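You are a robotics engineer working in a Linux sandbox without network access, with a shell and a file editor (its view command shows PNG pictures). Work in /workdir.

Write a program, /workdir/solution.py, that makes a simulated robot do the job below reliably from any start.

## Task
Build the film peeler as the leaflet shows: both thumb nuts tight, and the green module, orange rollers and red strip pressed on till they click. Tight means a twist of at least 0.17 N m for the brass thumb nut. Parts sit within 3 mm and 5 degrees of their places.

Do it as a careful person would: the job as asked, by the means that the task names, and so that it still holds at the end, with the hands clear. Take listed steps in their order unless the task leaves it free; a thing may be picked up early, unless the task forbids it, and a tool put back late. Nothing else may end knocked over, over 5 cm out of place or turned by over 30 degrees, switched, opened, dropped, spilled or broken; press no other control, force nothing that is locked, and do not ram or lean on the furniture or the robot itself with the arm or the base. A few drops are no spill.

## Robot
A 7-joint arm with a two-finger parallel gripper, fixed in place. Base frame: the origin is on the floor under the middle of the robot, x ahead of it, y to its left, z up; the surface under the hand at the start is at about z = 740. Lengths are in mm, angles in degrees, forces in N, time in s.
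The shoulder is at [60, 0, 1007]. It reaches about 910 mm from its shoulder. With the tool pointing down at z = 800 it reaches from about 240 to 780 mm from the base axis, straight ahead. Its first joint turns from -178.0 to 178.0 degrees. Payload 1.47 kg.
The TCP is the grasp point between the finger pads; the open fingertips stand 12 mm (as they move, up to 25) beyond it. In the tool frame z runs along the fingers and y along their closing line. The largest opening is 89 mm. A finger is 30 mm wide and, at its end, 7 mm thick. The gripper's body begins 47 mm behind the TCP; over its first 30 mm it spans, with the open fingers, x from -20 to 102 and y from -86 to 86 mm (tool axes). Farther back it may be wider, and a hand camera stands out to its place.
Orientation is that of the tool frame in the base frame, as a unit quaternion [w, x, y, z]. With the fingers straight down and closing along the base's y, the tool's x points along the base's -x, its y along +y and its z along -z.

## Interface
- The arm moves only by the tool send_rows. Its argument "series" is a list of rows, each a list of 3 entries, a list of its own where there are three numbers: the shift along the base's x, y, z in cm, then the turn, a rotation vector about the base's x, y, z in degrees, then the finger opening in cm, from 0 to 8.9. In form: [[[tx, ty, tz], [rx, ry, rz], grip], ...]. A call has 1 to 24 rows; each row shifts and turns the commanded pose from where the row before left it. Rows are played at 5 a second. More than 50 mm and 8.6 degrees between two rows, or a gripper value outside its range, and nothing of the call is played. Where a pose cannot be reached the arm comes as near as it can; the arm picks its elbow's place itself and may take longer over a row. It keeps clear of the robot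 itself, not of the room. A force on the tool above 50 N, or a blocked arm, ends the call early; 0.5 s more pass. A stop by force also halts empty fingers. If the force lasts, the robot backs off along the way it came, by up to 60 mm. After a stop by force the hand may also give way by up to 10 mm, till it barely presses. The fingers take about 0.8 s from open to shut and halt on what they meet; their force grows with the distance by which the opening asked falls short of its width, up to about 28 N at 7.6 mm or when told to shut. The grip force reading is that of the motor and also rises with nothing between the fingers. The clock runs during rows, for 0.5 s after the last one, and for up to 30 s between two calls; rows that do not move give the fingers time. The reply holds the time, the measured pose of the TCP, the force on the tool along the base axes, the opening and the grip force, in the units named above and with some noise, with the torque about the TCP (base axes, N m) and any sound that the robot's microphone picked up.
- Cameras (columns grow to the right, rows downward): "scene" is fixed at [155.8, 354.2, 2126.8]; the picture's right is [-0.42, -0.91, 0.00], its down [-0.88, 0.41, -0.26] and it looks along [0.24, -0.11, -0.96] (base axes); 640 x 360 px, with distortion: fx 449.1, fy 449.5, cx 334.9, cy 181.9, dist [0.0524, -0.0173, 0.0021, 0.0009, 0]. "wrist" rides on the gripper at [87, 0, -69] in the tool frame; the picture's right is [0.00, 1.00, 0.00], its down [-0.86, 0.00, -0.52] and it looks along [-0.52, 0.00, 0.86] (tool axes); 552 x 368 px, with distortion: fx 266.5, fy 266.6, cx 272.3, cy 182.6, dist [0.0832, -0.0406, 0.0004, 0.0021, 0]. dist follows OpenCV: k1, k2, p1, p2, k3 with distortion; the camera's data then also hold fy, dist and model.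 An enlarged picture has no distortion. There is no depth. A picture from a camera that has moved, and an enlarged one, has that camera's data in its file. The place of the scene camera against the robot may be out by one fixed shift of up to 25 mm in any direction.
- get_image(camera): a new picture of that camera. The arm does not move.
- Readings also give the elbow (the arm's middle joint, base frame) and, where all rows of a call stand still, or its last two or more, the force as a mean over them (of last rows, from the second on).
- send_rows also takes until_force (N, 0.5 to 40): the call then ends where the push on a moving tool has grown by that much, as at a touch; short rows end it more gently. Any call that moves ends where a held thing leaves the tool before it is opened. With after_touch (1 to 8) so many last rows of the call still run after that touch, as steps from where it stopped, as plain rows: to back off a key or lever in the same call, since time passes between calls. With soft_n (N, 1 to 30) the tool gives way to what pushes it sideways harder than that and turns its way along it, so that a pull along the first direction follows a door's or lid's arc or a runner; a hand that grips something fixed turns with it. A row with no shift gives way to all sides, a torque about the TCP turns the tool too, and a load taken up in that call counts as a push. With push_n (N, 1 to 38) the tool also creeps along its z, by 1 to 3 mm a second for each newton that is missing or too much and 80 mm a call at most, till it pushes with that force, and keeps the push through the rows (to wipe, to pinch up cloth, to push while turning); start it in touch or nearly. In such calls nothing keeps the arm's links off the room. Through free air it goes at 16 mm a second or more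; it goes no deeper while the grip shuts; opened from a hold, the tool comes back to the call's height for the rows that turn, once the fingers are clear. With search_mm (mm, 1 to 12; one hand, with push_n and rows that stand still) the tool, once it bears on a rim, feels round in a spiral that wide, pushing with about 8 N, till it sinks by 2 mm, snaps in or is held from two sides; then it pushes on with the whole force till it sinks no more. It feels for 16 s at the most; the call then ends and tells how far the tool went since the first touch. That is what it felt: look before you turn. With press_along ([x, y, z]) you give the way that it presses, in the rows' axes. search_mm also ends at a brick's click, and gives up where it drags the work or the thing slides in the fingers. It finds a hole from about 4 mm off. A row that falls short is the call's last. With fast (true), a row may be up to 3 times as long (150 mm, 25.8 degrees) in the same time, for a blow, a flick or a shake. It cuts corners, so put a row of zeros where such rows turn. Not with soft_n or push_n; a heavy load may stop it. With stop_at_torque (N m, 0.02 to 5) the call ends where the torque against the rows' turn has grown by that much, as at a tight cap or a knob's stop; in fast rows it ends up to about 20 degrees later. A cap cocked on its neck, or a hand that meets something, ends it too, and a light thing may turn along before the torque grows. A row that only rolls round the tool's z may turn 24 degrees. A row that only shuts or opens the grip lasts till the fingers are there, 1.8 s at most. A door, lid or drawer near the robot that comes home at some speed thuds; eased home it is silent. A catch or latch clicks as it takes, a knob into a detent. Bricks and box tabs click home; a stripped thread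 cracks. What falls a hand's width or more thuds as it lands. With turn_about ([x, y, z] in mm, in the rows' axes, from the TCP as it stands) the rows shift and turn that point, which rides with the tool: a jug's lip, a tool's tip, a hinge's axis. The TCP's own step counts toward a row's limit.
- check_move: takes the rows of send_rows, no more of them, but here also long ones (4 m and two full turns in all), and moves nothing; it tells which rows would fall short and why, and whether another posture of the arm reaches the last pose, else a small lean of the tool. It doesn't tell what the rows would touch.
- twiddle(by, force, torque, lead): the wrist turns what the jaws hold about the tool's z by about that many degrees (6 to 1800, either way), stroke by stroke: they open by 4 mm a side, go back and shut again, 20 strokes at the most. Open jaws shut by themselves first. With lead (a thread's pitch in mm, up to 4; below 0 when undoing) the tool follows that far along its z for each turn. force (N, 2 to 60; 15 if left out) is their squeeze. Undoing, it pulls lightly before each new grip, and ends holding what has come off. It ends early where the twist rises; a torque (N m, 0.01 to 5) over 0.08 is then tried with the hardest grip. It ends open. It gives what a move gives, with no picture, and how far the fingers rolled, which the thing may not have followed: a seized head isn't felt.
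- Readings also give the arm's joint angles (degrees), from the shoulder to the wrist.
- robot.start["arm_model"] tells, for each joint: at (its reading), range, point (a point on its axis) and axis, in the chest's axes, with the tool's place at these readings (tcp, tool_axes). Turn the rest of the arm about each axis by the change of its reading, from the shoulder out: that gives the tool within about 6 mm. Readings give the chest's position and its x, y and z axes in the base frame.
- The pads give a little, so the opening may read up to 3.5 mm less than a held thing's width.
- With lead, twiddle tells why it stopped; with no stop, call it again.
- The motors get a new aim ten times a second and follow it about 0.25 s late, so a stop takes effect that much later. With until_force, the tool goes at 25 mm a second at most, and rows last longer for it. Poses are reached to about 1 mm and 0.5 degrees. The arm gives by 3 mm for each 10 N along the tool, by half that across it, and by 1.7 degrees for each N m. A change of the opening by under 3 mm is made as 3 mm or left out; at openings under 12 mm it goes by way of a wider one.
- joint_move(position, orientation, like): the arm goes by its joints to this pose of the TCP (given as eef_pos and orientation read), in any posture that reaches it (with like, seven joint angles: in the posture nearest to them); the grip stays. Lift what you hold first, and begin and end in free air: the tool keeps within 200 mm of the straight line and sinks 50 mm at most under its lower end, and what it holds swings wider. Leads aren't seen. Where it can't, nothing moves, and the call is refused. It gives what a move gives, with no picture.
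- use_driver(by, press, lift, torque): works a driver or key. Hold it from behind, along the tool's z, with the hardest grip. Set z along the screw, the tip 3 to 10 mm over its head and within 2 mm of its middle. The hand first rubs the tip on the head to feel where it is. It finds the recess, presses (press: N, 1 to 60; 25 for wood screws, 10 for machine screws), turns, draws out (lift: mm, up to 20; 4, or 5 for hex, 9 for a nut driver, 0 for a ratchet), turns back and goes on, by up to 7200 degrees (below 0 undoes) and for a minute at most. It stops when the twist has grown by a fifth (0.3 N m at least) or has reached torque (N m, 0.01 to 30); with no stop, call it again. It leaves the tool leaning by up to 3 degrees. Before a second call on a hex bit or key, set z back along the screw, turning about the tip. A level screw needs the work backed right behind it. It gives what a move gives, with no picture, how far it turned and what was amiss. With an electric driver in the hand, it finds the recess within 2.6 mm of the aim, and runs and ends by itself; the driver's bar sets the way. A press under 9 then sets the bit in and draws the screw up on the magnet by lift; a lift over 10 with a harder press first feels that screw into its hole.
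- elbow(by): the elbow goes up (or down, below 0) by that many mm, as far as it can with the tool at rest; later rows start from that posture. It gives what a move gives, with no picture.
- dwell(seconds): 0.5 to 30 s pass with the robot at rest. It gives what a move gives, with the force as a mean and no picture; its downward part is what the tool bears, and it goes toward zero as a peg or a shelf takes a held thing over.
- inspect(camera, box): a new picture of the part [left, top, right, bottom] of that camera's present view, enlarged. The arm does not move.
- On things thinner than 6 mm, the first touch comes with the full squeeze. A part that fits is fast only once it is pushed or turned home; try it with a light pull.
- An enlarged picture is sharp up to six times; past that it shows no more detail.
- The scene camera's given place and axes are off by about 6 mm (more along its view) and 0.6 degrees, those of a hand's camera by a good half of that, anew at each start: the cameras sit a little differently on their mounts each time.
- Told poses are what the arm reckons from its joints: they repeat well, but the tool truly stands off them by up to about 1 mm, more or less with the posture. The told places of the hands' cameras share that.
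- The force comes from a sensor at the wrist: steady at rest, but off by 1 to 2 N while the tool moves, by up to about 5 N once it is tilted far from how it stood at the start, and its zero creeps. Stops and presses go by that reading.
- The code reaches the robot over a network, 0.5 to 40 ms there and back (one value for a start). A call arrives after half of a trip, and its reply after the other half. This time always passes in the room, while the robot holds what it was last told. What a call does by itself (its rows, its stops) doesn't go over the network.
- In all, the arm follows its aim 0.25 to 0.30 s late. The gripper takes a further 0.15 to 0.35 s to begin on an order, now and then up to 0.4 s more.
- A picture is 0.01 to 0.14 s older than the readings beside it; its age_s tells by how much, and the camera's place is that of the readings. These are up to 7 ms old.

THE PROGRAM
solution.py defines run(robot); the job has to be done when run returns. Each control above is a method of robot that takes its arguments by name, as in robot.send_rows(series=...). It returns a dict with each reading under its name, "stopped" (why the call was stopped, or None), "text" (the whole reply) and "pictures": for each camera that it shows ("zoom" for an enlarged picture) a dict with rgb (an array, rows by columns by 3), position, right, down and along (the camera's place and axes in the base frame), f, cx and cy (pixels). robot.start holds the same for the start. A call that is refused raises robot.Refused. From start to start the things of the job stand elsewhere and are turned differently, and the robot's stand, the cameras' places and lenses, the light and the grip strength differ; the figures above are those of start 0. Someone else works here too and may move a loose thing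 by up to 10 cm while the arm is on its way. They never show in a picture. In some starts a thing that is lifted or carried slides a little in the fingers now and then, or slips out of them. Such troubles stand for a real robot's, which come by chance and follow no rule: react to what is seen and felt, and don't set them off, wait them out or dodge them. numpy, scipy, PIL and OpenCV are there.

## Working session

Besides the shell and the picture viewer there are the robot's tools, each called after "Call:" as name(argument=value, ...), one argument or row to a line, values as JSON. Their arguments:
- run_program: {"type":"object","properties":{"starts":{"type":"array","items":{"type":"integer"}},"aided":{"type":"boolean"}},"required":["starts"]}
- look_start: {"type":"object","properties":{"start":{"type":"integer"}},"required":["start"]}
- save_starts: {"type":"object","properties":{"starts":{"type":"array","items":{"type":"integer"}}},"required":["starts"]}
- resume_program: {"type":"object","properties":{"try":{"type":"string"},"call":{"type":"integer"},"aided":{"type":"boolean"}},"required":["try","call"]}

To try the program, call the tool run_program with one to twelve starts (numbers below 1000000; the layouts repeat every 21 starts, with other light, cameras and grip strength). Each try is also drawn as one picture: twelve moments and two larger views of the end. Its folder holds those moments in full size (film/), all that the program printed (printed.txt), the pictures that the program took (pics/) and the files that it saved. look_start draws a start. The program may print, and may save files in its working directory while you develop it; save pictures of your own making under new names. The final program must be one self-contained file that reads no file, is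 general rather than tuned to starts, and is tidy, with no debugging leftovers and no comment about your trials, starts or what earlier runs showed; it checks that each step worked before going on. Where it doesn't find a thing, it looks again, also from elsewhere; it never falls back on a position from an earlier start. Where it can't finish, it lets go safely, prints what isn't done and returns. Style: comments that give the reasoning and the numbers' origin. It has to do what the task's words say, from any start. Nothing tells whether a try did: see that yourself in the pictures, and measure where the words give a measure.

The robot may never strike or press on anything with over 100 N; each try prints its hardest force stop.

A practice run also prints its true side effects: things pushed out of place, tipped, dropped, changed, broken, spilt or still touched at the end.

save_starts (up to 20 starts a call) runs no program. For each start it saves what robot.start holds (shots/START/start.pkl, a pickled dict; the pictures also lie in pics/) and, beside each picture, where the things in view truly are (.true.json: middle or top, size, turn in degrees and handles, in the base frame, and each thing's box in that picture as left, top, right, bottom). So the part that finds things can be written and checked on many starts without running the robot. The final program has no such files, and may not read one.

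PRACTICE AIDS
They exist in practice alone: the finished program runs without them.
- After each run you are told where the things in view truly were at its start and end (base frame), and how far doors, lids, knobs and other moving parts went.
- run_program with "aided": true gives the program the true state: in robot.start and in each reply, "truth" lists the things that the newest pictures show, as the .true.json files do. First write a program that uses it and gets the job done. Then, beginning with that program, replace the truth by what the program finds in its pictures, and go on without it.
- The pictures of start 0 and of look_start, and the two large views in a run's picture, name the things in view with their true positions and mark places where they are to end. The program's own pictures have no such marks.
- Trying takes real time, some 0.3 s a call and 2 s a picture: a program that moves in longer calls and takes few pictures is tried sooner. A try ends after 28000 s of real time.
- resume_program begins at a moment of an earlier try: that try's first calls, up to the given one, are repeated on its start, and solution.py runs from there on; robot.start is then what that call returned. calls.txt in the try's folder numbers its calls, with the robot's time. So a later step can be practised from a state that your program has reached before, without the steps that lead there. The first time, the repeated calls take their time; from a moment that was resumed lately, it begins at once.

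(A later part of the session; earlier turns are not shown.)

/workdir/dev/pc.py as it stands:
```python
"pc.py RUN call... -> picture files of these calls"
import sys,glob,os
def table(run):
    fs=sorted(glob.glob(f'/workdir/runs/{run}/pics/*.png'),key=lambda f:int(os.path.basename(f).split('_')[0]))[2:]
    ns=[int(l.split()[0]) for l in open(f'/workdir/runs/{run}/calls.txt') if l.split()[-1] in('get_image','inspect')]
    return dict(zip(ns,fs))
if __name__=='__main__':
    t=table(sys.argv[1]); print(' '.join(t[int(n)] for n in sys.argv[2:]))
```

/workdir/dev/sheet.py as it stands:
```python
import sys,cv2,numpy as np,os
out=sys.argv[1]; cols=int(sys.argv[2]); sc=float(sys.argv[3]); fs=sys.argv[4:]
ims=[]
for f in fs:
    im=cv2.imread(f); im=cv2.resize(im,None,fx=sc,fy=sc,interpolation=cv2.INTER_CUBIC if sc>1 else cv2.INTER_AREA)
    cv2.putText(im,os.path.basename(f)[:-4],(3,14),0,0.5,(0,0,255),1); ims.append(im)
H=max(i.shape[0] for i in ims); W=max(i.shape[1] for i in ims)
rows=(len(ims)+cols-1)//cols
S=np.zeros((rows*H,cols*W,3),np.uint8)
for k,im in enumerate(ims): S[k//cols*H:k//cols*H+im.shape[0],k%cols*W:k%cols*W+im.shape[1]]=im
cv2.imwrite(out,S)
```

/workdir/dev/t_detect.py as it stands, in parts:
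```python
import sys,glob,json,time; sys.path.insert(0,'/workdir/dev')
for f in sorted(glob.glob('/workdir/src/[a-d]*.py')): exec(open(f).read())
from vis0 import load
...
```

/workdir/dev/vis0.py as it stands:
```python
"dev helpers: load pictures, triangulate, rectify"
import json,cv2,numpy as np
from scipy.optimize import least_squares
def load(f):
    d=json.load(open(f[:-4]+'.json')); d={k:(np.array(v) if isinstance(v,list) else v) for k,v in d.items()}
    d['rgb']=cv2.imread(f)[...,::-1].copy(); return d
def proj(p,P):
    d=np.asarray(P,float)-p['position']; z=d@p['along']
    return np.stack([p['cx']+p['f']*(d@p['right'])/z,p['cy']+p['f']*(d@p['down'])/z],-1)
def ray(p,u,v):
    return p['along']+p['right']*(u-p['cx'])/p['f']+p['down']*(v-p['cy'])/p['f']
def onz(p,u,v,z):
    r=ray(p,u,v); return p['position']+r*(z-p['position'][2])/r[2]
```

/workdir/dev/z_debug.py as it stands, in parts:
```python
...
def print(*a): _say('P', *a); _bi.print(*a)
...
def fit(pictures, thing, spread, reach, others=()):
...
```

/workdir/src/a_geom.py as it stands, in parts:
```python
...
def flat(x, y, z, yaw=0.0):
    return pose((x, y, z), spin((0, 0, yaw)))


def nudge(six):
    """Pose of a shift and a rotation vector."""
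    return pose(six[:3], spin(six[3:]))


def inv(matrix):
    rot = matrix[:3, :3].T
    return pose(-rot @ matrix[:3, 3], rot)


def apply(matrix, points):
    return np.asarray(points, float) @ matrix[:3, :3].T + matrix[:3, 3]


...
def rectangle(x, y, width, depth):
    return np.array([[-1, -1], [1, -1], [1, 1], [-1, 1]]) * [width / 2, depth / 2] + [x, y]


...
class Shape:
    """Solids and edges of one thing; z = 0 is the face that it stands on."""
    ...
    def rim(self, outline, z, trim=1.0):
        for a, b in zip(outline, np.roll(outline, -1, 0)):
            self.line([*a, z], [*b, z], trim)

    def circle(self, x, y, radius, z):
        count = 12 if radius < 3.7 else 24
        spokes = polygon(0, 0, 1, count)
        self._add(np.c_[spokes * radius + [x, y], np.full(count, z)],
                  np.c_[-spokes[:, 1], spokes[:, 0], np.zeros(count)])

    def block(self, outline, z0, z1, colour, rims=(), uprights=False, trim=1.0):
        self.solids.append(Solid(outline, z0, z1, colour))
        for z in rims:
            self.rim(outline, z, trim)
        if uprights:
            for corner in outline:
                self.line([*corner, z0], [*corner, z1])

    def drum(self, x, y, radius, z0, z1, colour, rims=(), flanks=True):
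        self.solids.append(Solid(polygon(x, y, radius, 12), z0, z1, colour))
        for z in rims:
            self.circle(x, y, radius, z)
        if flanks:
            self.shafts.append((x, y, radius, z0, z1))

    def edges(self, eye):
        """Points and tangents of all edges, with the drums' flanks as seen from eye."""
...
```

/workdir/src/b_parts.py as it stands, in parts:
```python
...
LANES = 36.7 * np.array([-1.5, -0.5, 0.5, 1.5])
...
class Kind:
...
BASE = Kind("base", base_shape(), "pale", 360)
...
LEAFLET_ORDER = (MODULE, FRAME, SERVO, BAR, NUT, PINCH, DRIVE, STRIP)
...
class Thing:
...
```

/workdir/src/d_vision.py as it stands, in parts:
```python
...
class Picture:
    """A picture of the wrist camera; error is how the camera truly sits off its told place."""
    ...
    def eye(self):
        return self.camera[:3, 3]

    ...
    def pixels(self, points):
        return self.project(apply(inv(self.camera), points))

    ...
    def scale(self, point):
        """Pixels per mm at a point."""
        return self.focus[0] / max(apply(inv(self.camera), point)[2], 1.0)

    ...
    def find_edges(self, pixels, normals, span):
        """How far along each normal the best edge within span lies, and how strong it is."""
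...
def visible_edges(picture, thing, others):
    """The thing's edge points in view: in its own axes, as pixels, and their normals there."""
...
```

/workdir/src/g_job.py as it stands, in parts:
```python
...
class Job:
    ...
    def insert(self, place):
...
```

```bash
cd /workdir; cat dev/dims.py; ls runs/012_start5/*.jpg | xargs -n1 basename | tr '\n' ' '; for r in 012_start{3,5,6}; do grep -A6 "^N    home" runs/$r/log.txt | grep "  fit"; done | sort | cut -c1-100
```

```text
import sys; sys.path.insert(0,'/workdir/dev')
exec(open('/workdir/src/a_geom.py').read())
from vis0 import load
from scipy.optimize import least_squares
class Pic:
    def __init__(s,f):
        d=load(f); s.name=f; s.rgb=d['rgb']; s.told=pose(d['position'],np.c_[d['right'],d['down'],d['along']])
        u,_,vt=np.linalg.svd(s.told[:3,:3]); s.told[:3,:3]=u@vt
        s.f=np.array([d['f'],d.get('fy',d['f'])]); s.c=np.array([d['cx'],d['cy']]); s.dist=d.get('dist',np.zeros(5))
        s.img=cv2.GaussianBlur(np.sqrt(s.rgb.astype(np.float32)+4)*16,(0,0),0.7)
    def pix(s,Pc):
        x=Pc[:,0]/Pc[:,2]; y=Pc[:,1]/Pc[:,2]; k1,k2,p1,p2,_=s.dist; r2=x*x+y*y; g=1+k1*r2+k2*r2*r2
        return np.c_[x*g+2*p1*x*y+p2*(r2+2*x*x),y*g+p1*(r2+2*y*y)+2*p2*x*y]*s.f+s.c
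al=np.array([-0.5168,0,0.8561]); MOUNT=pose([86.5,0,-68.1],np.array([[0,1,0],[-0.8561,0,-0.5168],al]).T)
FING=Shape()
for sg in(-1,1): FING.block(rectangle(0,sg*56,36,28),-50,15,'k')
def search(pic,uv,n,rng):
    t=np.arange(-rng-1.5,rng+1.51,0.5); tg=np.c_[-n[:,1],n[:,0]]
    prof=0
    for o in(-1.2,0,1.2):
        q=(uv[:,None]+n[:,None]*t[None,:,None]+o*tg[:,None]).astype(np.float32)
        prof=prof+cv2.remap(pic.img,q[...,0],q[...,1],cv2.INTER_CUBIC,borderMode=cv2.BORDER_REPLICATE)/3
    g=np.linalg.norm(prof[:,2:]-prof[:,:-2],axis=2); t=t[1:-1]
    pk=np.zeros_like(g); pk[:,1:-1]=(g[:,1:-1]>=g[:,2:])&(g[:,1:-1]>g[:,:-2])
    k=np.clip((g*pk*np.exp(-0.5*(t/rng)**2*2)).argmax(1),1,len(t)-2); i=np.arange(len(k))
    a,b,c=g[i,k-1],g[i,k],g[i,k+1]
    return t[k]+0.25*(a-c)/np.minimum(a-2*b+c,-1e-6).clip(None,-1e-3),b*pk[i,k]
def fit(make,dims,free,pics,P0,E,freeE=False,freeP=(0,1,5),rngs=(4,3,2,1.2,.8,.6,.6),perpic=0,out='/workdir/pics/s.png',sc=1.6,cols=2,fing=True):
    dims=dict(dims); P=P0.copy(); off=[np.eye(4) for p in pics]
    for rng in rngs:
        sh=make(**dims); obs=[]
        for pic,o in zip(pics,off):
            cam=o@pic.told@E; T=inv(cam)@P; eye=inv(T)[:3,3]; pts,tg=sh.edges(eye)
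            ok=~sh.hides(pts,eye,-0.3)
            TT=MOUNT@T
            if fing: ok&=~FING.hides(apply(TT,pts),MOUNT[:3,3],0)
            Pc=apply(T,pts); uv=pic.pix(Pc); d=pic.pix(apply(T,pts+tg*.1))-uv; L=np.linalg.norm(d,axis=1); scale=pic.f[0]/Pc[:,2]
            n=np.c_[d[:,1],-d[:,0]]/L[:,None]; H,W=pic.rgb.shape[:2]
            ok&=(uv>4).all(1)&(uv<[W-5,H-5]).all(1)&(L>.02*scale)
            idx=np.where(ok)[0]
            s,g=search(pic,uv[idx],n[idx],max(1.5,rng*np.median(scale)))
            good=(g>4)&(np.abs(s)<max(1.5,rng*np.median(scale))+1); idx=idx[good]
            obs.append((eye,idx,uv[idx]+n[idx]*s[good,None],n[idx],np.minimum(1,g[good]/20)/scale[idx],len(pts)))
        fr=free if rng<3.5 else []
        def unpack(x):
            x=list(x); six=np.zeros(6); six[list(freeP)]=x[:len(freeP)]; x=x[len(freeP):]
            dd=dict(dims)
            for k in fr: dd[k]+=x.pop(0)
            EE=E
            if freeE: EE=E@nudge(np.array(x[:6])); x=x[6:]
            oo=[pose(x[3*i:3*i+3])@o for i,o in enumerate(off)] if perpic else off
            return P@nudge(six),dd,EE,oo
        def res(x):
            PP,dd,EE,oo=unpack(x); s2=make(**dd); r=[]
            for pic,o,(eye,idx,uv,n,w,N) in zip(pics,oo,obs):
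                pts=s2.edges(eye)[0]
                if len(pts)!=N: pts=sh.edges(eye)[0]
                r.append(((pic.pix(apply(inv(o@pic.told@EE)@PP,pts[idx]))-uv)*n).sum(1)*w)
            r.append(0.02*np.array(x))
            if perpic: r.append(np.concatenate([o[:3,3] for o in oo])*perpic)
            return np.concatenate(r)
        x0=np.zeros(len(freeP)+len(fr)+6*freeE+3*len(pics)*bool(perpic)); x=x0
        for it in range(3):
            r=res(x); J=np.array([(res(x+1e-3*e)-r)/1e-3 for e in np.eye(len(x))]).T
            w=1/(1+(r/(rng*.25))**2); w[sum(len(o[1]) for o in obs):]=1
            x=x-np.linalg.solve(J.T@(J*w[:,None]),J.T@(w*r))
        P,dims,E,off=unpack(x)
    print('rms',np.median(np.abs(r)).round(3),'P',P[:3,3].round(2),round(yaw_of(P),2),'lean',round(lean_of(P),2),{k:round(float(dims[k]),2) for k in free})
    if freeE: print('E',E[:3,3].round(2),turn_of(E[:3,:3]).round(3))
    if perpic: print([o[:3,3].round(2).tolist() for o in off])
    ims=[]; sh=make(**dims)
    for pic,o in zip(pics,off):
        T=inv(o@pic.told@E)@P; eye=inv(T)[:3,3]; pts,_=sh.edges(eye); pts=pts[~sh.hides(pts,eye,-.3)]
        im=cv2.resize((255*(pic.rgb/255.)**.7).astype(np.uint8)[...,::-1],None,fx=sc,fy=sc,interpolation=cv2.INTER_CUBIC)
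        for u in (pic.pix(apply(T,pts))+.5)*sc-.5:
            if np.abs(u).max()<5000: cv2.circle(im,tuple((u*16).astype(int)),20,(255,0,255),-1,cv2.LINE_AA,4)
        ims.append(cv2.resize(im,(int(552*sc),int(372*sc))) if im.shape[0]<int(370*sc) else im)
    return P,dims,E,ims
def save(ims,cols=2,out='/workdir/pics/s.png'):
    ims=[cv2.resize(i,ims[0].shape[1::-1]) for i in ims]
    ims=ims+[np.zeros_like(ims[0])]*(-len(ims)%cols)
    cv2.imwrite(out,np.vstack([np.hstack(ims[i:i+cols]) for i in range(0,len(ims),cols)]))
fit_0006_base.jpg fit_0009_base.jpg fit_0012_base.jpg fit_0015_base.jpg fit_0018_base.jpg fit_0021_base.jpg fit_0044_module.jpg fit_0052_base.jpg fit_0052_module.jpg fit_0059_module.jpg fit_0064_frame.jpg fit_0072_base.jpg fit_0072_frame.jpg fit_0079_frame.jpg fit_0085_servo.jpg fit_0093_base.jpg fit_0093_servo.jpg fit_0100_servo.jpg fit_0107_servo.jpg fit_0116_base.jpg fit_0116_servo.jpg fit_0123_servo.jpg fit_0129_servo.jpg fit_0142_servo.jpg fit_0150_base.jpg fit_0150_servo.jpg fit_0157_servo.jpg fit_0176_servo.jpg fit_0180_servo.jpg fit_0188_base.jpg fit_0188_servo.jpg fit_0195_servo.jpg fit_0199_bar.jpg fit_0209_bar.jpg fit_0209_base.jpg fit_0216_bar.jpg fit_0221_nut.jpg fit_0229_base.jpg fit_0229_nut.jpg fit_0238_nut.jpg fit_0242_nut.jpg fit_0256_nut.jpg fit_0266_base.jpg fit_0266_nut.jpg fit_0275_nut.jpg fit_0279_roller.jpg fit_0289_base.jpg fit_0289_roller.jpg fit_0296_roller.jpg fit_0300_roller.jpg fit_0308_base.jpg fit_0308_roller.jpg fit_0315_roller.jpg fit_0319_roller.jpg fit_0329_base.jpg fit_0329_roller.jpg fit_0336_roller.jpg fit_0340_roller.jpg fit_0348_base.jpg fit_0348_roller.jpg fit_0355_roller.jpg fit_0359_roller.jpg fit_0367_base.jpg fit_0367_roller.jpg fit_0375_roller.jpg fit_0379_roller.jpg fit_0398_roller.jpg fit_0406_base.jpg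 fit_0406_roller.jpg fit_0414_roller.jpg fit_0418_roller.jpg fit_0426_base.jpg fit_0426_roller.jpg fit_0434_roller.jpg fit_0438_roller.jpg fit_0446_base.jpg fit_0446_roller.jpg fit_0454_roller.jpg fit_0458_strip.jpg fit_0472_strip.jpg fit_0482_base.jpg fit_0482_strip.jpg fit_0492_strip.jpg   fit clamp bar [ 0.05 -0.85 -0.85 -2.2   0.53 -0.26] score 0.97
  fit clamp bar [ 0.44 -0.46 -2.04 -2.65  1.45 -0.14] score 0.97
  fit clamp bar [-0.24 -0.05 -3.99 -1.5   2.15 -0.1 ] score 0.95
  fit frame [-0.14  0.7  -0.14  1.1  -0.1  -0.15] score 0.88
  fit frame [-0.35  0.13 -0.14  1.02  0.06 -0.14] score 0.89
  fit frame [-0.37  0.05 -0.44  1.17 -0.21  0.08] score 0.88
  fit green module [ 0.07 -0.43 -0.07 -2.47 -0.37  0.3 ] score 0.72
  fit green module [ 0.3  -0.3  -0.19 -2.71 -0.19  0.3 ] score 0.65
  fit green module [-0.03 -0.21 -0.19 -2.82 -0.27 -0.01] score 0.68
  fit orange roller [ 0.15  0.8   0.86 -0.7   0.22 -0.  ] score 0.76
  fit orange roller [-0.05  1.64  1.17 -0.04 -0.12 -0.  ] score 0.85
  fit orange roller [-0.18  0.85  1.4  -0.54 -0.08 -0.  ] score 0.69
  fit orange roller [-0.3   0.63  1.12 -0.46  0.28 -0.  ] score 0.76
  fit orange roller [-0.33  1.51  1.41  0.02 -0.03  0.  ] score 0.83
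  fit orange roller [-0.43  0.29  0.85 -0.36  0.28 -0.  ] score 0.74
  fit orange roller [-0.54  0.48  0.97 -0.6   0.29 -0.  ] score 0.84
  fit pinch roller [ 0.07 -0.55  0.36 -2.73  0.34  0.  ] score 0.67
  fit pinch roller [ 0.07 -0.71  0.71 -2.94  0.12 -0.  ] score 0.68
  fit pinch roller [ 0.18 -0.78  0.35 -3.15 -0.34 -0.  ] score 0.69
  fit pinch roller [ 0.27 -0.42 -0.05 -2.79 -0.1   0.  ] score 0.69
  fit pinch roller [ 0.49 -0.26  0.28 -0.27 -0.12 -0.  ] score 0.71
  fit pinch roller [ 0.51 -0.51  0.64 -3.27 -0.45  0.  ] score 0.68
  fit pinch roller [ 0.51 -0.66  0.66 -0.4  -0.05  0.  ] score 0.69
  fit pinch roller [ 0.77 -0.43  0.34 -2.74 -0.1  -0.  ] score 0.68
  fit red strip [ 0.54  0.2  -0.84 -0.02 -0.55  0.1 ] score 0.81
  fit servo [ 0.1   2.24  1.43  1.31 -0.19 -0.39] score 0.84
  fit servo [ 0.15  2.44  1.93  1.48 -0.59 -0.85] score 0.79
  fit servo [ 0.25  1.94  1.63  1.37 -0.27 -0.75] score 0.80
  fit servo [ 0.26  2.06  1.2   1.21 -0.3   0.16] score 0.80
  fit servo [ 0.28  1.04  2.19  1.48  0.1  -0.36] score 0.80
  fit servo [-0.01  2.44  1.55  1.3  -0.14 -0.97] score 0.86
  fit servo [-0.39  1.78  1.47  1.31 -0.31 -0.59] score 0.85
  fit servo [-0.43  2.03  1.77  1.33 -0.23 -0.52] score 0.87
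  fit servo [-0.47  1.56  1.9   1.34 -0.29 -0.36] score 0.84
  fit servo [-0.6   1.65  1.61  1.24 -0.1  -0.05] score 0.89
  fit servo [-0.76  1.64  2.56  1.53 -0.59  0.25] score 0.83
  fit servo [-0.78  2.19  1.67  1.29 -0.1   0.02] score 0.80
  fit thumb nut [ 0.09 -0.25 -0.48  0.62  0.92 -0.  ] score 0.72
  fit thumb nut [ 0.15 -0.36 -1.29  0.73 -0.11 -0.  ] score 0.84
  fit thumb nut [ 0.31 -0.07 -0.34  0.74 -0.24 -0.  ] score 0.79
  fit thumb nut [-0.08  0.09 -3.55 -1.22 -0.12 -0.  ] score 0.25
  fit thumb nut [-0.86 -0.46 -0.42  0.89  0.56 -0.  ] score 0.82
```

```bash
cd /workdir/runs/012_start5; python3 ../../dev/sheet.py ../../pics/s.png 3 1 fit_00{44,52,59}_module.jpg fit_0{085,093,100}_servo.jpg fit_0{300,308,315}_roller.jpg fit_0{359,367,375}_roller.jpg
```

```text
(no output)
```

View /workdir/pics/s.png

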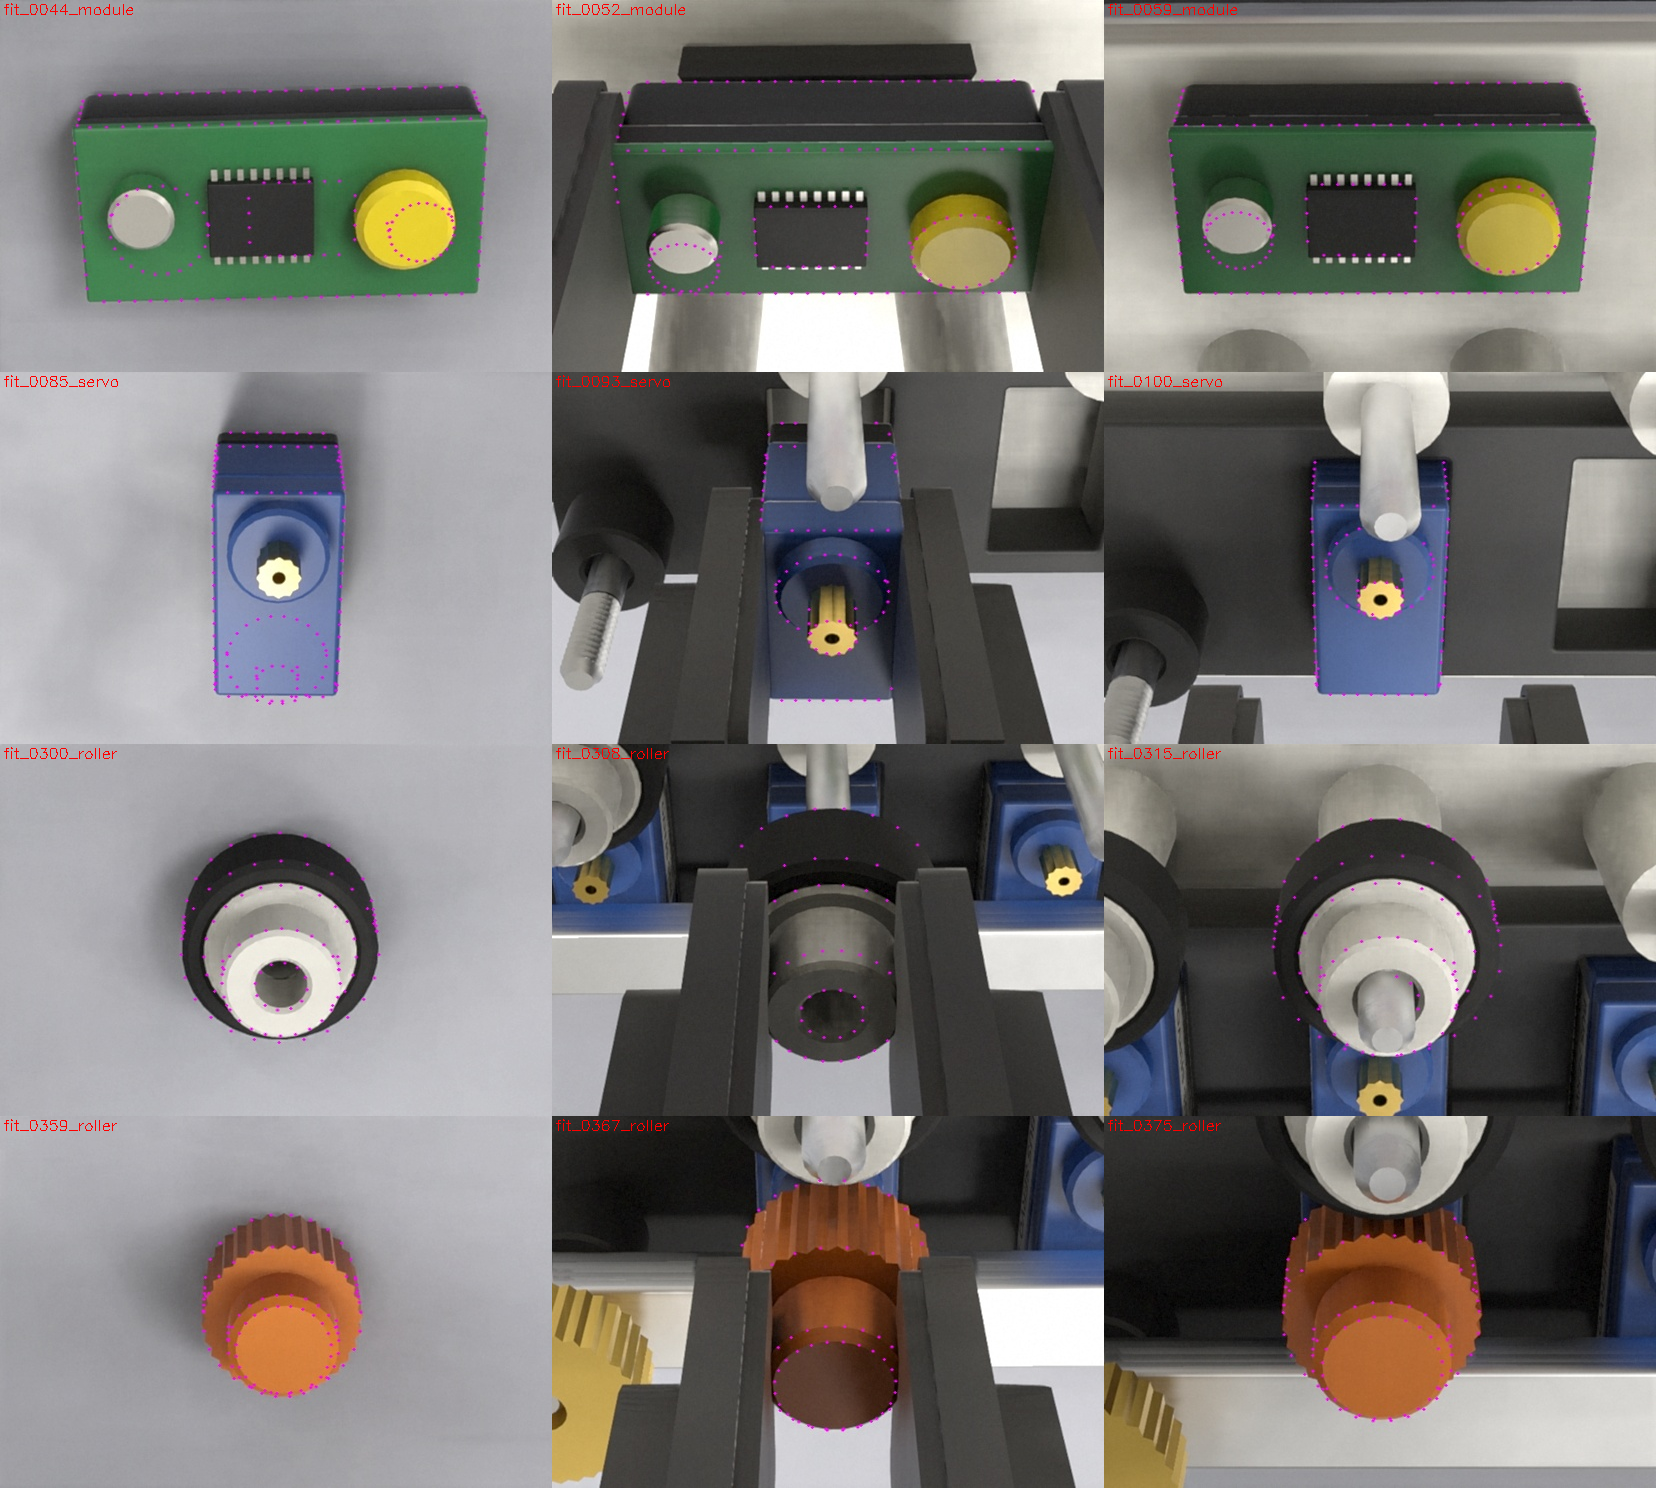

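```bash
cd /workdir; python3 - <<'E'
import json,glob
S={}
for f in glob.glob('/workdir/shots/*/**/*.true.json',recursive=True):
    d=json.load(open(f)); d=d if isinstance(d,list) else d.get('things',d)
    for t in d: S.setdefault(t['name'],t)
for n,t in S.items(): print(n,{k:v for k,v in t.items() if k not in('name','box')})
E
cat > dev/dims2.py <<'E'
"joint fit of a part's dimensions over the zooms of earlier runs"
import sys,glob,pickle,re; sys.path.insert(0,'/workdir/dev')
for f in sorted(glob.glob('/workdir/src/[a-d]*.py')): exec(open(f).read())
from vis0 import load
from pc import table
KINDS={k.name:k for k in (BASE,)+LEAFLET_ORDER}
def data(name,runs):
    out=[]
    for run in runs:
        t=table(run)
        for f in sorted(glob.glob(f'/workdir/runs/{run}/fit_*.pkl')):
            d=pickle.load(open(f,'rb'))
            if d['kind']!=name: continue
            n=int(f.split('fit_')[1][:4]); p=Picture(load(t[n]),d['error'],d['gap']); sp=d['spread']
            mode='table' if sp[0]==10 else 'seat' if sp[0]==1 else 'hand' if sp[2]==0 else None
            if not mode: continue
            others=[Thing(KINDS[k],P) for k,P in d['others']]
            if mode=='hand': others=[]
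            k=KINDS[name]; P=d['start']
            c=[fit([p],Thing(k,P@flat(0,0,0,a)),(3,3,0,0,0,5*bool(k.period)),3,others) for a in ((0,180) if mode=='table' and k.period==360 else (0,))]
            b=max(c,key=lambda t:t.score)
            if b.score>.6: out.append(dict(p=p,P=b.pose,mode=mode,others=others,name=f'{run[-1]}:{n}',z=P[2,3],P0=P))
    return out
def solve(make,dims,free,D,period,spans=(1.6,1.2,.8,.6,.5,.4,.4),sz=dict(table=.25,seat=.25,hand=.4)):
    dims=dict(dims,seatz=0.); free=list(free)+['seatz']; nf=len(free)
    mk=lambda d:make(**{k:v for k,v in d.items() if k!='seatz'})
    for span in spans:
        sh=mk(dims); shs=[mk({**dims,k:dims[k]+1e-3}) for k in free]; kind=Kind('x',sh,None,period)
        A=np.zeros((nf,nf)); B=np.zeros(nf); back=[]; R=[]
        for d in D:
            p,P=d['p'],d['P']; eye=apply(inv(P),p.eye); allp=sh.edges(eye)[0]
            pts,px,nm=visible_edges(p,Thing(kind,P),d['others']); idx=[np.abs(allp-q).sum(1).argmin() for q in pts]
            sc=p.scale(P[:3,3]); w=max(1.5,span*sc); off,st=p.find_edges(px,nm,w)
            r=-off/sc; W=(st>4)*np.minimum(1,st/20)**2/(1+(r/(.3*span))**2)/.1**2*min(1,30/len(r)); R.append(np.abs(r))
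            dd=lambda q:((p.pixels(q)-px)*nm).sum(1)/sc*1e3
            Jd=np.array([dd(apply(P,(s.edges(eye)[0] if len(s.edges(eye)[0])==len(allp) else allp)[idx])) for s in shs]).T
            Jp=np.array([dd(apply(P@nudge(1e-3*np.eye(6)[i]),pts)) for i in (0,1,2,3,4,5)]).T
            J=np.c_[Jd,Jp]; H=J.T@(J*W[:,None]); g=J.T@(W*r)
            z=np.zeros(nf+6); z[nf+2]=1; z[nf-1]=-(d['mode']=='seat'); e=P[2,3]-d['z']-dims['seatz']*(d['mode']=='seat')
            H+=np.outer(z,z)/sz[d['mode']]**2; g+=z*e/sz[d['mode']]**2
            H[nf:,nf:]+=np.diag([.01,.01,0,1e4,1e4,.01 if period else 1e4])
            K=np.linalg.inv(H[nf:,nf:]); A+=H[:nf,:nf]-H[:nf,nf:]@K@H[nf:,:nf]; B+=g[:nf]-H[:nf,nf:]@K@g[nf:]; back.append((K,H[nf:,:nf],g[nf:]))
        x=-np.linalg.solve(A+np.eye(nf)*1,B)
        for k,v in zip(free,x): dims[k]+=v
        for d,(K,C,g) in zip(D,back): d['P']=d['P']@nudge(-K@(g+C@x))
    print({k:round(float(dims[k]),2) for k in free},'med',np.median(np.concatenate(R)).round(3))
    for m in sz:
        v=np.array([np.r_[(inv(d['P0'])@d['P'])[:2,3],d['P'][2,3]-d['z']] for d in D if d['mode']==m])
        if len(v): print(' ',m,len(v),v.mean(0).round(2),v.std(0).round(2))
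    return Kind('x',mk(dims),None,period)
def show(kind,D,n=1):
    ims=[]
    for m in('table','hand','seat'):
        for d in [d for d in D if d['mode']==m][::3][:n]:
            im=cv2.resize((255*(d['p'].rgb[...,::-1]/255.)**.7).astype(np.uint8),(552,372)); f=np.array([552,372])/d['p'].size
            for u in visible_edges(d['p'],Thing(kind,d['P']),d['others'])[1]: cv2.circle(im,tuple((u*f*16).astype(int)),18,(255,0,255),-1,cv2.LINE_AA,4)
            ims.append(im)
    return np.hstack(ims)
RUNS=['012_start%d'%i for i in range(1,7)]
E
```

```text
servo frame {'centre': [492.0, 389.0, 752.0], 'size': [202.0, 44.0, 24.0], 'yaw': -90.0, 'tilt': 0, 'foot_top_z': [740.0, 764.0]}
clamp bar {'centre': [657.0, 457.0, 744.0], 'size': [198.0, 14.0, 8.0], 'yaw': -88.0, 'tilt': 0, 'foot_top_z': [740.0, 748.0]}
blue servo {'centre': [582.0, 329.0, 757.0], 'size': [18.0, 32.0, 34.0], 'yaw': -95.0, 'tilt': 0, 'foot_top_z': [740.0, 774.0]}
black pinch roller {'centre': [714.0, -124.0, 750.0], 'size': [26.0, 26.0, 21.0], 'yaw': 154.0, 'tilt': 0, 'foot_top_z': [740.0, 761.0]}
brass thumb nut {'centre': [706.0, 552.0, 747.0], 'size': [25.0, 25.0, 14.0], 'yaw': -81.0, 'tilt': 0, 'foot_top_z': [740.0, 754.0]}
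orange drive roller {'centre': [450.0, 92.0, 750.0], 'size': [21.0, 21.0, 21.0], 'yaw': 178.0, 'tilt': 0, 'foot_top_z': [740.0, 761.0]}
```

```bash
cd /workdir; cat > dev/fitall.py <<'E'
exec(open('/workdir/dev/dims2.py').read())
def module(bw,bd,z0,pw,pd,pz,cx,cw,cd,cz,yx,yr,yz,yr2,yz2,wx,wr,wz):
    s=Shape()
    s.block(rectangle(0,0,bw,bd),z0,12,'black',rims=[z0])
    s.block(rectangle(0,0,pw,pd),12,pz,'green',rims=[pz],trim=2)
    s.block(rectangle(cx,0,cw,cd),pz,cz,None,rims=[cz])
    s.drum(yx,0,yr,pz,yz,'brass',rims=[yz],flanks=False); s.drum(yx,0,yr2,yz,yz2,'brass',rims=[yz2],flanks=False)
    s.drum(wx,0,wr,pz,wz,None,rims=[wz],flanks=False)
    return s
def servo(w,d,z0,band,top,sy,br,bz,sr,sz):
    s=Shape(); o=rectangle(0,0,w,d)
    s.block(o,z0,band,None,rims=[z0,band]); s.block(o,band,top,'blue',rims=[top],uprights=True)
    s.drum(0,sy,br,top,bz,'blue',rims=[bz]); s.drum(0,sy,sr,bz,sz,'brass',rims=[sz]); return s
def pinch(r,z0,z1,rr,rz,hr,hz,hr2,hz2,hole):
    s=Shape()
    s.drum(0,0,r,z0,z1,'black',rims=[z0,z1]); s.drum(0,0,rr,z1,rz,'pale',rims=[rz],flanks=False)
    s.drum(0,0,hr,rz,hz,'pale',rims=[hz]); s.circle(0,0,hole,hz2); return s
def drive(r,z0,z1,hr,hz,hr2,hz2):
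    s=Shape()
    s.drum(0,0,r,z0,z1,'orange',rims=[z0,z1]); s.drum(0,0,hr,z1,hz,'orange',rims=[hz]); s.drum(0,0,hr2,hz,hz2,'orange',rims=[hz2],flanks=False); return s
def nut(r,z0,z1,hole):
    s=Shape(); s.drum(0,0,7,0,z0,None,flanks=False); s.drum(0,0,r,z0,z1,'brass',rims=[z0,z1]); s.circle(0,0,hole,z1); return s
J={'green module':(module,dict(bw=49.5,bd=21.6,z0=0,pw=49.7,pd=23.9,pz=13.6,cx=-2.5,cw=13,cd=10,cz=15.2,yx=15,yr=6,yz=19,yr2=5.2,yz2=20,wx=-16.8,wr=3.9,wz=18),360),
 'servo':(servo,dict(w=17.75,d=31.7,z0=0,band=5.8,top=23.8,sy=8,br=7.05,bz=27.3,sr=2.85,sz=34),360),
 'pinch roller':(pinch,dict(r=13,z0=1,z1=11,rr=10,rz=12,hr=7.5,hz=20.5,hr2=0,hz2=21,hole=3.3),0),
 'orange roller':(drive,dict(r=10.3,z0=0,z1=11.9,hr=7,hz=19.9,hr2=6,hz2=21),0),
 'thumb nut':(nut,dict(r=12.3,z0=4.5,z1=14,hole=3.15),0)}
ims=[]
for n,(mk,d,per) in J.items():
    D=data(n,RUNS); print(n); ims.append(show(solve(mk,d,[k for k in d if d[k] or k=='z0'],D,per),D))
cv2.imwrite('/workdir/pics/s.png',np.vstack(ims))
E
time python3 dev/fitall.py
```

```text
green module
{'bw': 49.63, 'bd': 21.68, 'z0': 1.88, 'pw': 49.45, 'pd': 24.33, 'pz': 14.28, 'cx': -2.46, 'cw': 12.87, 'cd': 10.41, 'cz': 16.26, 'yx': 14.81, 'yr': 5.93, 'yz': 18.98, 'yr2': 5.23, 'yz2': 20.22, 'wx': -16.97, 'wr': 3.97, 'wz': 17.83, 'seatz': -0.23} med 0.067
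  table 8 [-0.18 -0.23  0.01] [0.21 0.25 0.14]
  seat 6 [-0.02  0.9  -0.23] [0.2  0.13 0.13]
  hand 6 [ 0.34  1.33 -0.01] [0.32 0.28 0.07]
servo
{'w': 18.0, 'd': 31.25, 'z0': -1.51, 'band': 3.14, 'top': 22.79, 'sy': 8.02, 'br': 7.01, 'bz': 26.12, 'sr': 2.69, 'sz': 32.91, 'seatz': 1.12} med 0.061
  table 31 [-0.17  0.38  0.  ] [0.41 0.3  0.07]
  seat 22 [-0.23  0.44  1.12] [0.45 0.48 0.06]
  hand 20 [ 0.37 -0.89 -0.  ] [0.35 0.27 0.16]
pinch roller
{'r': 12.95, 'z0': 0.93, 'z1': 10.15, 'rr': 10.08, 'rz': 10.99, 'hr': 7.53, 'hz': 20.02, 'hz2': 19.99, 'hole': 3.29, 'seatz': 0.29} med 0.026
  table 9 [-0.14  0.24  0.  ] [0.54 0.19 0.07]
  seat 8 [ 0.34 -0.38  0.29] [0.23 0.23 0.06]
  hand 2 [ 0.34 -0.41 -0.09] [0.12 0.2  0.12]
orange roller
{'r': 10.39, 'z0': 0.77, 'z1': 12.54, 'hr': 6.93, 'hz': 20.07, 'hr2': 6.04, 'hz2': 21.29, 'seatz': 1.1} med 0.08
  table 8 [-0.16 -0.15 -0.  ] [0.15 0.24 0.05]
  seat 7 [-0.19  1.19  1.1 ] [0.21 0.35 0.03]
  hand 7 [0.31 0.21 0.02] [0.11 0.3  0.11]
thumb nut
{'r': 12.21, 'z0': 5.27, 'z1': 14.12, 'hole': 3.17, 'seatz': 0.53} med 0.092
  table 9 [-0.21 -0.06 -0.01] [0.17 0.28 0.09]
  seat 4 [-0.28  0.42  0.53] [0.49 0.33 0.17]
  hand 4 [0.28 0.25 0.03] [0.17 0.19 0.11]
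real	0m28.324s
user	0m22.364s
sys	0m1.334s
```

View /workdir/pics/s.png

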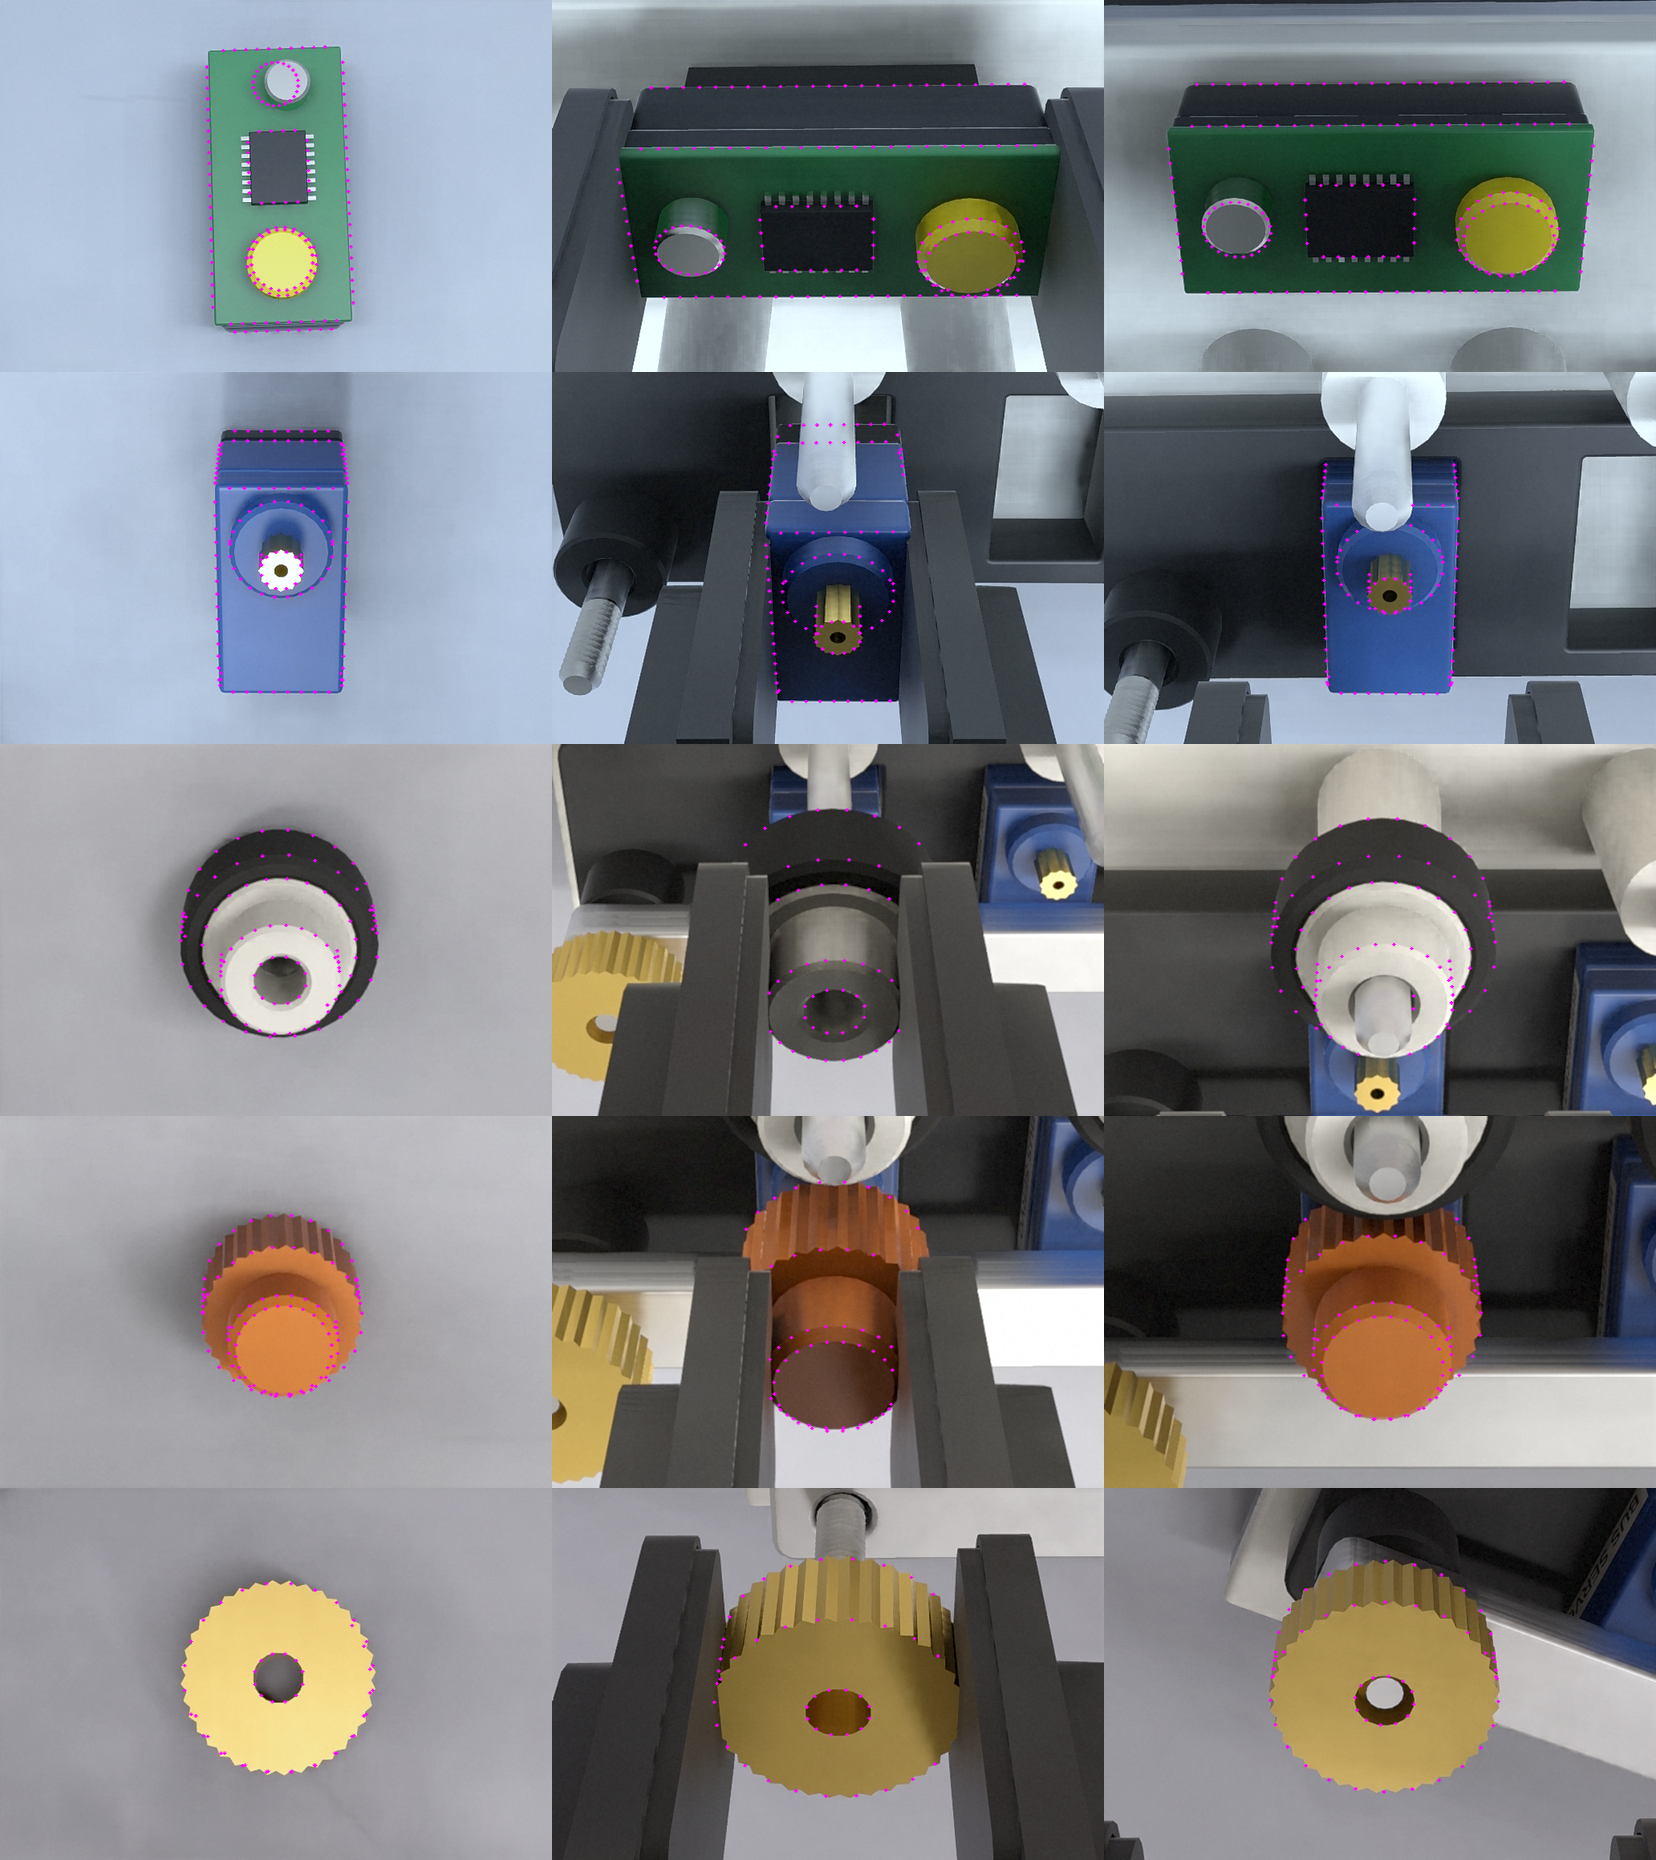

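```bash
cd /workdir; python3 - <<'E'
s=open('dev/fitall.py').read()
s=s.replace("wx,wr,wz):","wx,wr,wz,wy):").replace("s.drum(wx,0,wr","s.drum(wx,wy,wr").replace("wz=18)","wz=19,wy=1.)")
s=s.replace("[k for k in d if d[k] or k=='z0']","[k for k in d if (d[k] or k=='z0') and k not in FIX[n]]")
s=s.replace("ims=[]\n","""FIX={'green module':['yz2'],'servo':['sz'],'pinch roller':['hz2'],'orange roller':['hz2'],'thumb nut':['z1'],'frame':['bz'],'clamp bar':['z1'],'red strip':['z1']}
def bar(l,w,z0,z1,hx,hr):
    s=Shape(2.5); s.block(rectangle(0,0,l,w),z0,z1,'steel',rims=[z0,z1],trim=2)
    for x in(-hx,hx): s.circle(x,0,hr,z1)
    return s
def strip(l,w,z0,z1):
    s=Shape(2.5); s.block(rectangle(0,0,l,w),z0,z1,'steel',rims=[z0,z1],trim=2); return s
def frame(l,w,z0,z1,pw,pd,bx,by,br,bz,hr):
    s=Shape(2.5); sides=[-l/2,*(x+side*pw/2 for x in LANES for side in(-1,1)),l/2]
    for a,b in zip(sides[::2],sides[1::2]): s.block(rectangle((a+b)/2,0,b-a,w),z0,z1,'black')
    for y in(-1,1): s.block(rectangle(0,y*(w+pd)/4,l,(w-pd)/2),z0,z1,'black')
    for z in(z0,z1):
        s.rim(rectangle(0,0,l,w),z,trim=4)
        for x in LANES: s.rim(rectangle(x,0,pw,pd),z,trim=2)
    for x in(-bx,bx): s.drum(x,by,br,z1,bz,'black',rims=[bz]); s.circle(x,by,hr,bz)
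    return s
J['frame']=(frame,dict(l=202,w=44,z0=0,z1=12,pw=19.2,pd=33.7,bx=90,by=-10,br=9,bz=24,hr=3.75),360)
J['clamp bar']=(bar,dict(l=198,w=14,z0=0,z1=8,hx=90,hr=3.85),180)
J['red strip']=(strip,dict(l=132,w=14,z0=0,z1=10),180)
ims=[]
""")
s=s.replace("np.vstack(ims))","np.vstack([ims[0]]+ims[5:]))")
open('dev/fitall.py','w').write(s)
E
time python3 dev/fitall.py
```

```text
green module
{'bw': 49.59, 'bd': 21.65, 'z0': 1.53, 'pw': 49.52, 'pd': 24.36, 'pz': 14.04, 'cx': -2.49, 'cw': 12.9, 'cd': 10.43, 'cz': 16.02, 'yx': 14.82, 'yr': 5.95, 'yz': 18.75, 'yr2': 5.24, 'wx': -16.78, 'wr': 3.97, 'wz': 19.6, 'wy': 1.99, 'seatz': -0.14} med 0.059
  table 8 [-0.18 -0.14  0.02] [0.2  0.22 0.15]
  seat 6 [-0.02  0.78 -0.14] [0.2  0.12 0.14]
  hand 6 [ 0.41  1.01 -0.09] [0.32 0.28 0.08]
servo
{'w': 17.88, 'd': 31.02, 'z0': -0.11, 'band': 4.52, 'top': 23.94, 'sy': 7.97, 'br': 6.96, 'bz': 27.27, 'sr': 2.67, 'seatz': 0.81} med 0.063
  table 31 [-0.16 -0.02  0.03] [0.31 0.24 0.06]
  seat 22 [-0.24  1.    0.81] [0.46 0.48 0.06]
  hand 20 [ 0.37  0.03 -0.26] [0.37 0.32 0.17]
pinch roller
{'r': 12.88, 'z0': 2.09, 'z1': 11.24, 'rr': 10.03, 'rz': 12.08, 'hr': 7.48, 'hz': 21.05, 'hole': 3.28, 'seatz': 0.03} med 0.026
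  table 9 [-0.24  0.05  0.02] [0.64 0.17 0.07]
  seat 8 [0.33 0.11 0.03] [0.23 0.23 0.07]
  hand 2 [ 0.36  0.27 -0.41] [0.11 0.2  0.14]
orange roller
{'r': 10.41, 'z0': 0.41, 'z1': 12.22, 'hr': 6.95, 'hz': 19.77, 'hr2': 6.05, 'seatz': 1.14} med 0.081
  table 8 [-0.24 -0.15 -0.01] [0.19 0.27 0.05]
  seat 7 [-0.19  1.03  1.14] [0.21 0.34 0.02]
  hand 7 [ 0.31 -0.01  0.08] [0.11 0.3  0.11]
thumb nut
{'r': 12.22, 'z0': 5.14, 'hole': 3.18, 'seatz': 0.55} med 0.091
  table 9 [-0.21 -0.06 -0.01] [0.15 0.28 0.09]
  seat 4 [-0.26  0.35  0.55] [0.48 0.32 0.17]
  hand 4 [0.28 0.16 0.07] [0.17 0.18 0.11]
frame
{'l': 201.18, 'w': 43.24, 'z0': 0.49, 'z1': 12.04, 'pw': 19.38, 'pd': 33.27, 'bx': 89.33, 'by': -9.45, 'br': 8.78, 'hr': 3.69, 'seatz': -0.53} med 0.088
  table 9 [ 0.02 -0.36 -0.16] [0.46 0.53 0.24]
  seat 6 [-0.1   0.25 -0.53] [0.22 0.37 0.12]
  hand 5 [ 0.48  0.19 -0.75] [0.32 0.29 0.11]
clamp bar
{'l': 196.38, 'w': 13.44, 'z0': 8.13, 'hx': 89.47, 'hr': 3.58, 'seatz': 1.69} med 0.141
  table 5 [-0.08 -0.74 -0.06] [0.99 0.59 0.1 ]
  seat 3 [ 1.8  -0.23  1.69] [1.   0.29 0.16]
  hand 3 [ 1.51 -0.34  0.55] [0.53 0.4  0.21]
red strip
{'l': 132.61, 'w': 13.85, 'z0': 9.88, 'seatz': -0.29} med 0.045
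  table 2 [-0.16 -0.12 -0.02] [0.15 0.06 0.02]
  seat 1 [ 2.13  0.17 -0.29] [0. 0. 0.]
  hand 1 [ 0.82 -0.02  0.18] [0. 0. 0.]
real	0m34.350s
user	0m30.006s
sys	0m0.890s
```

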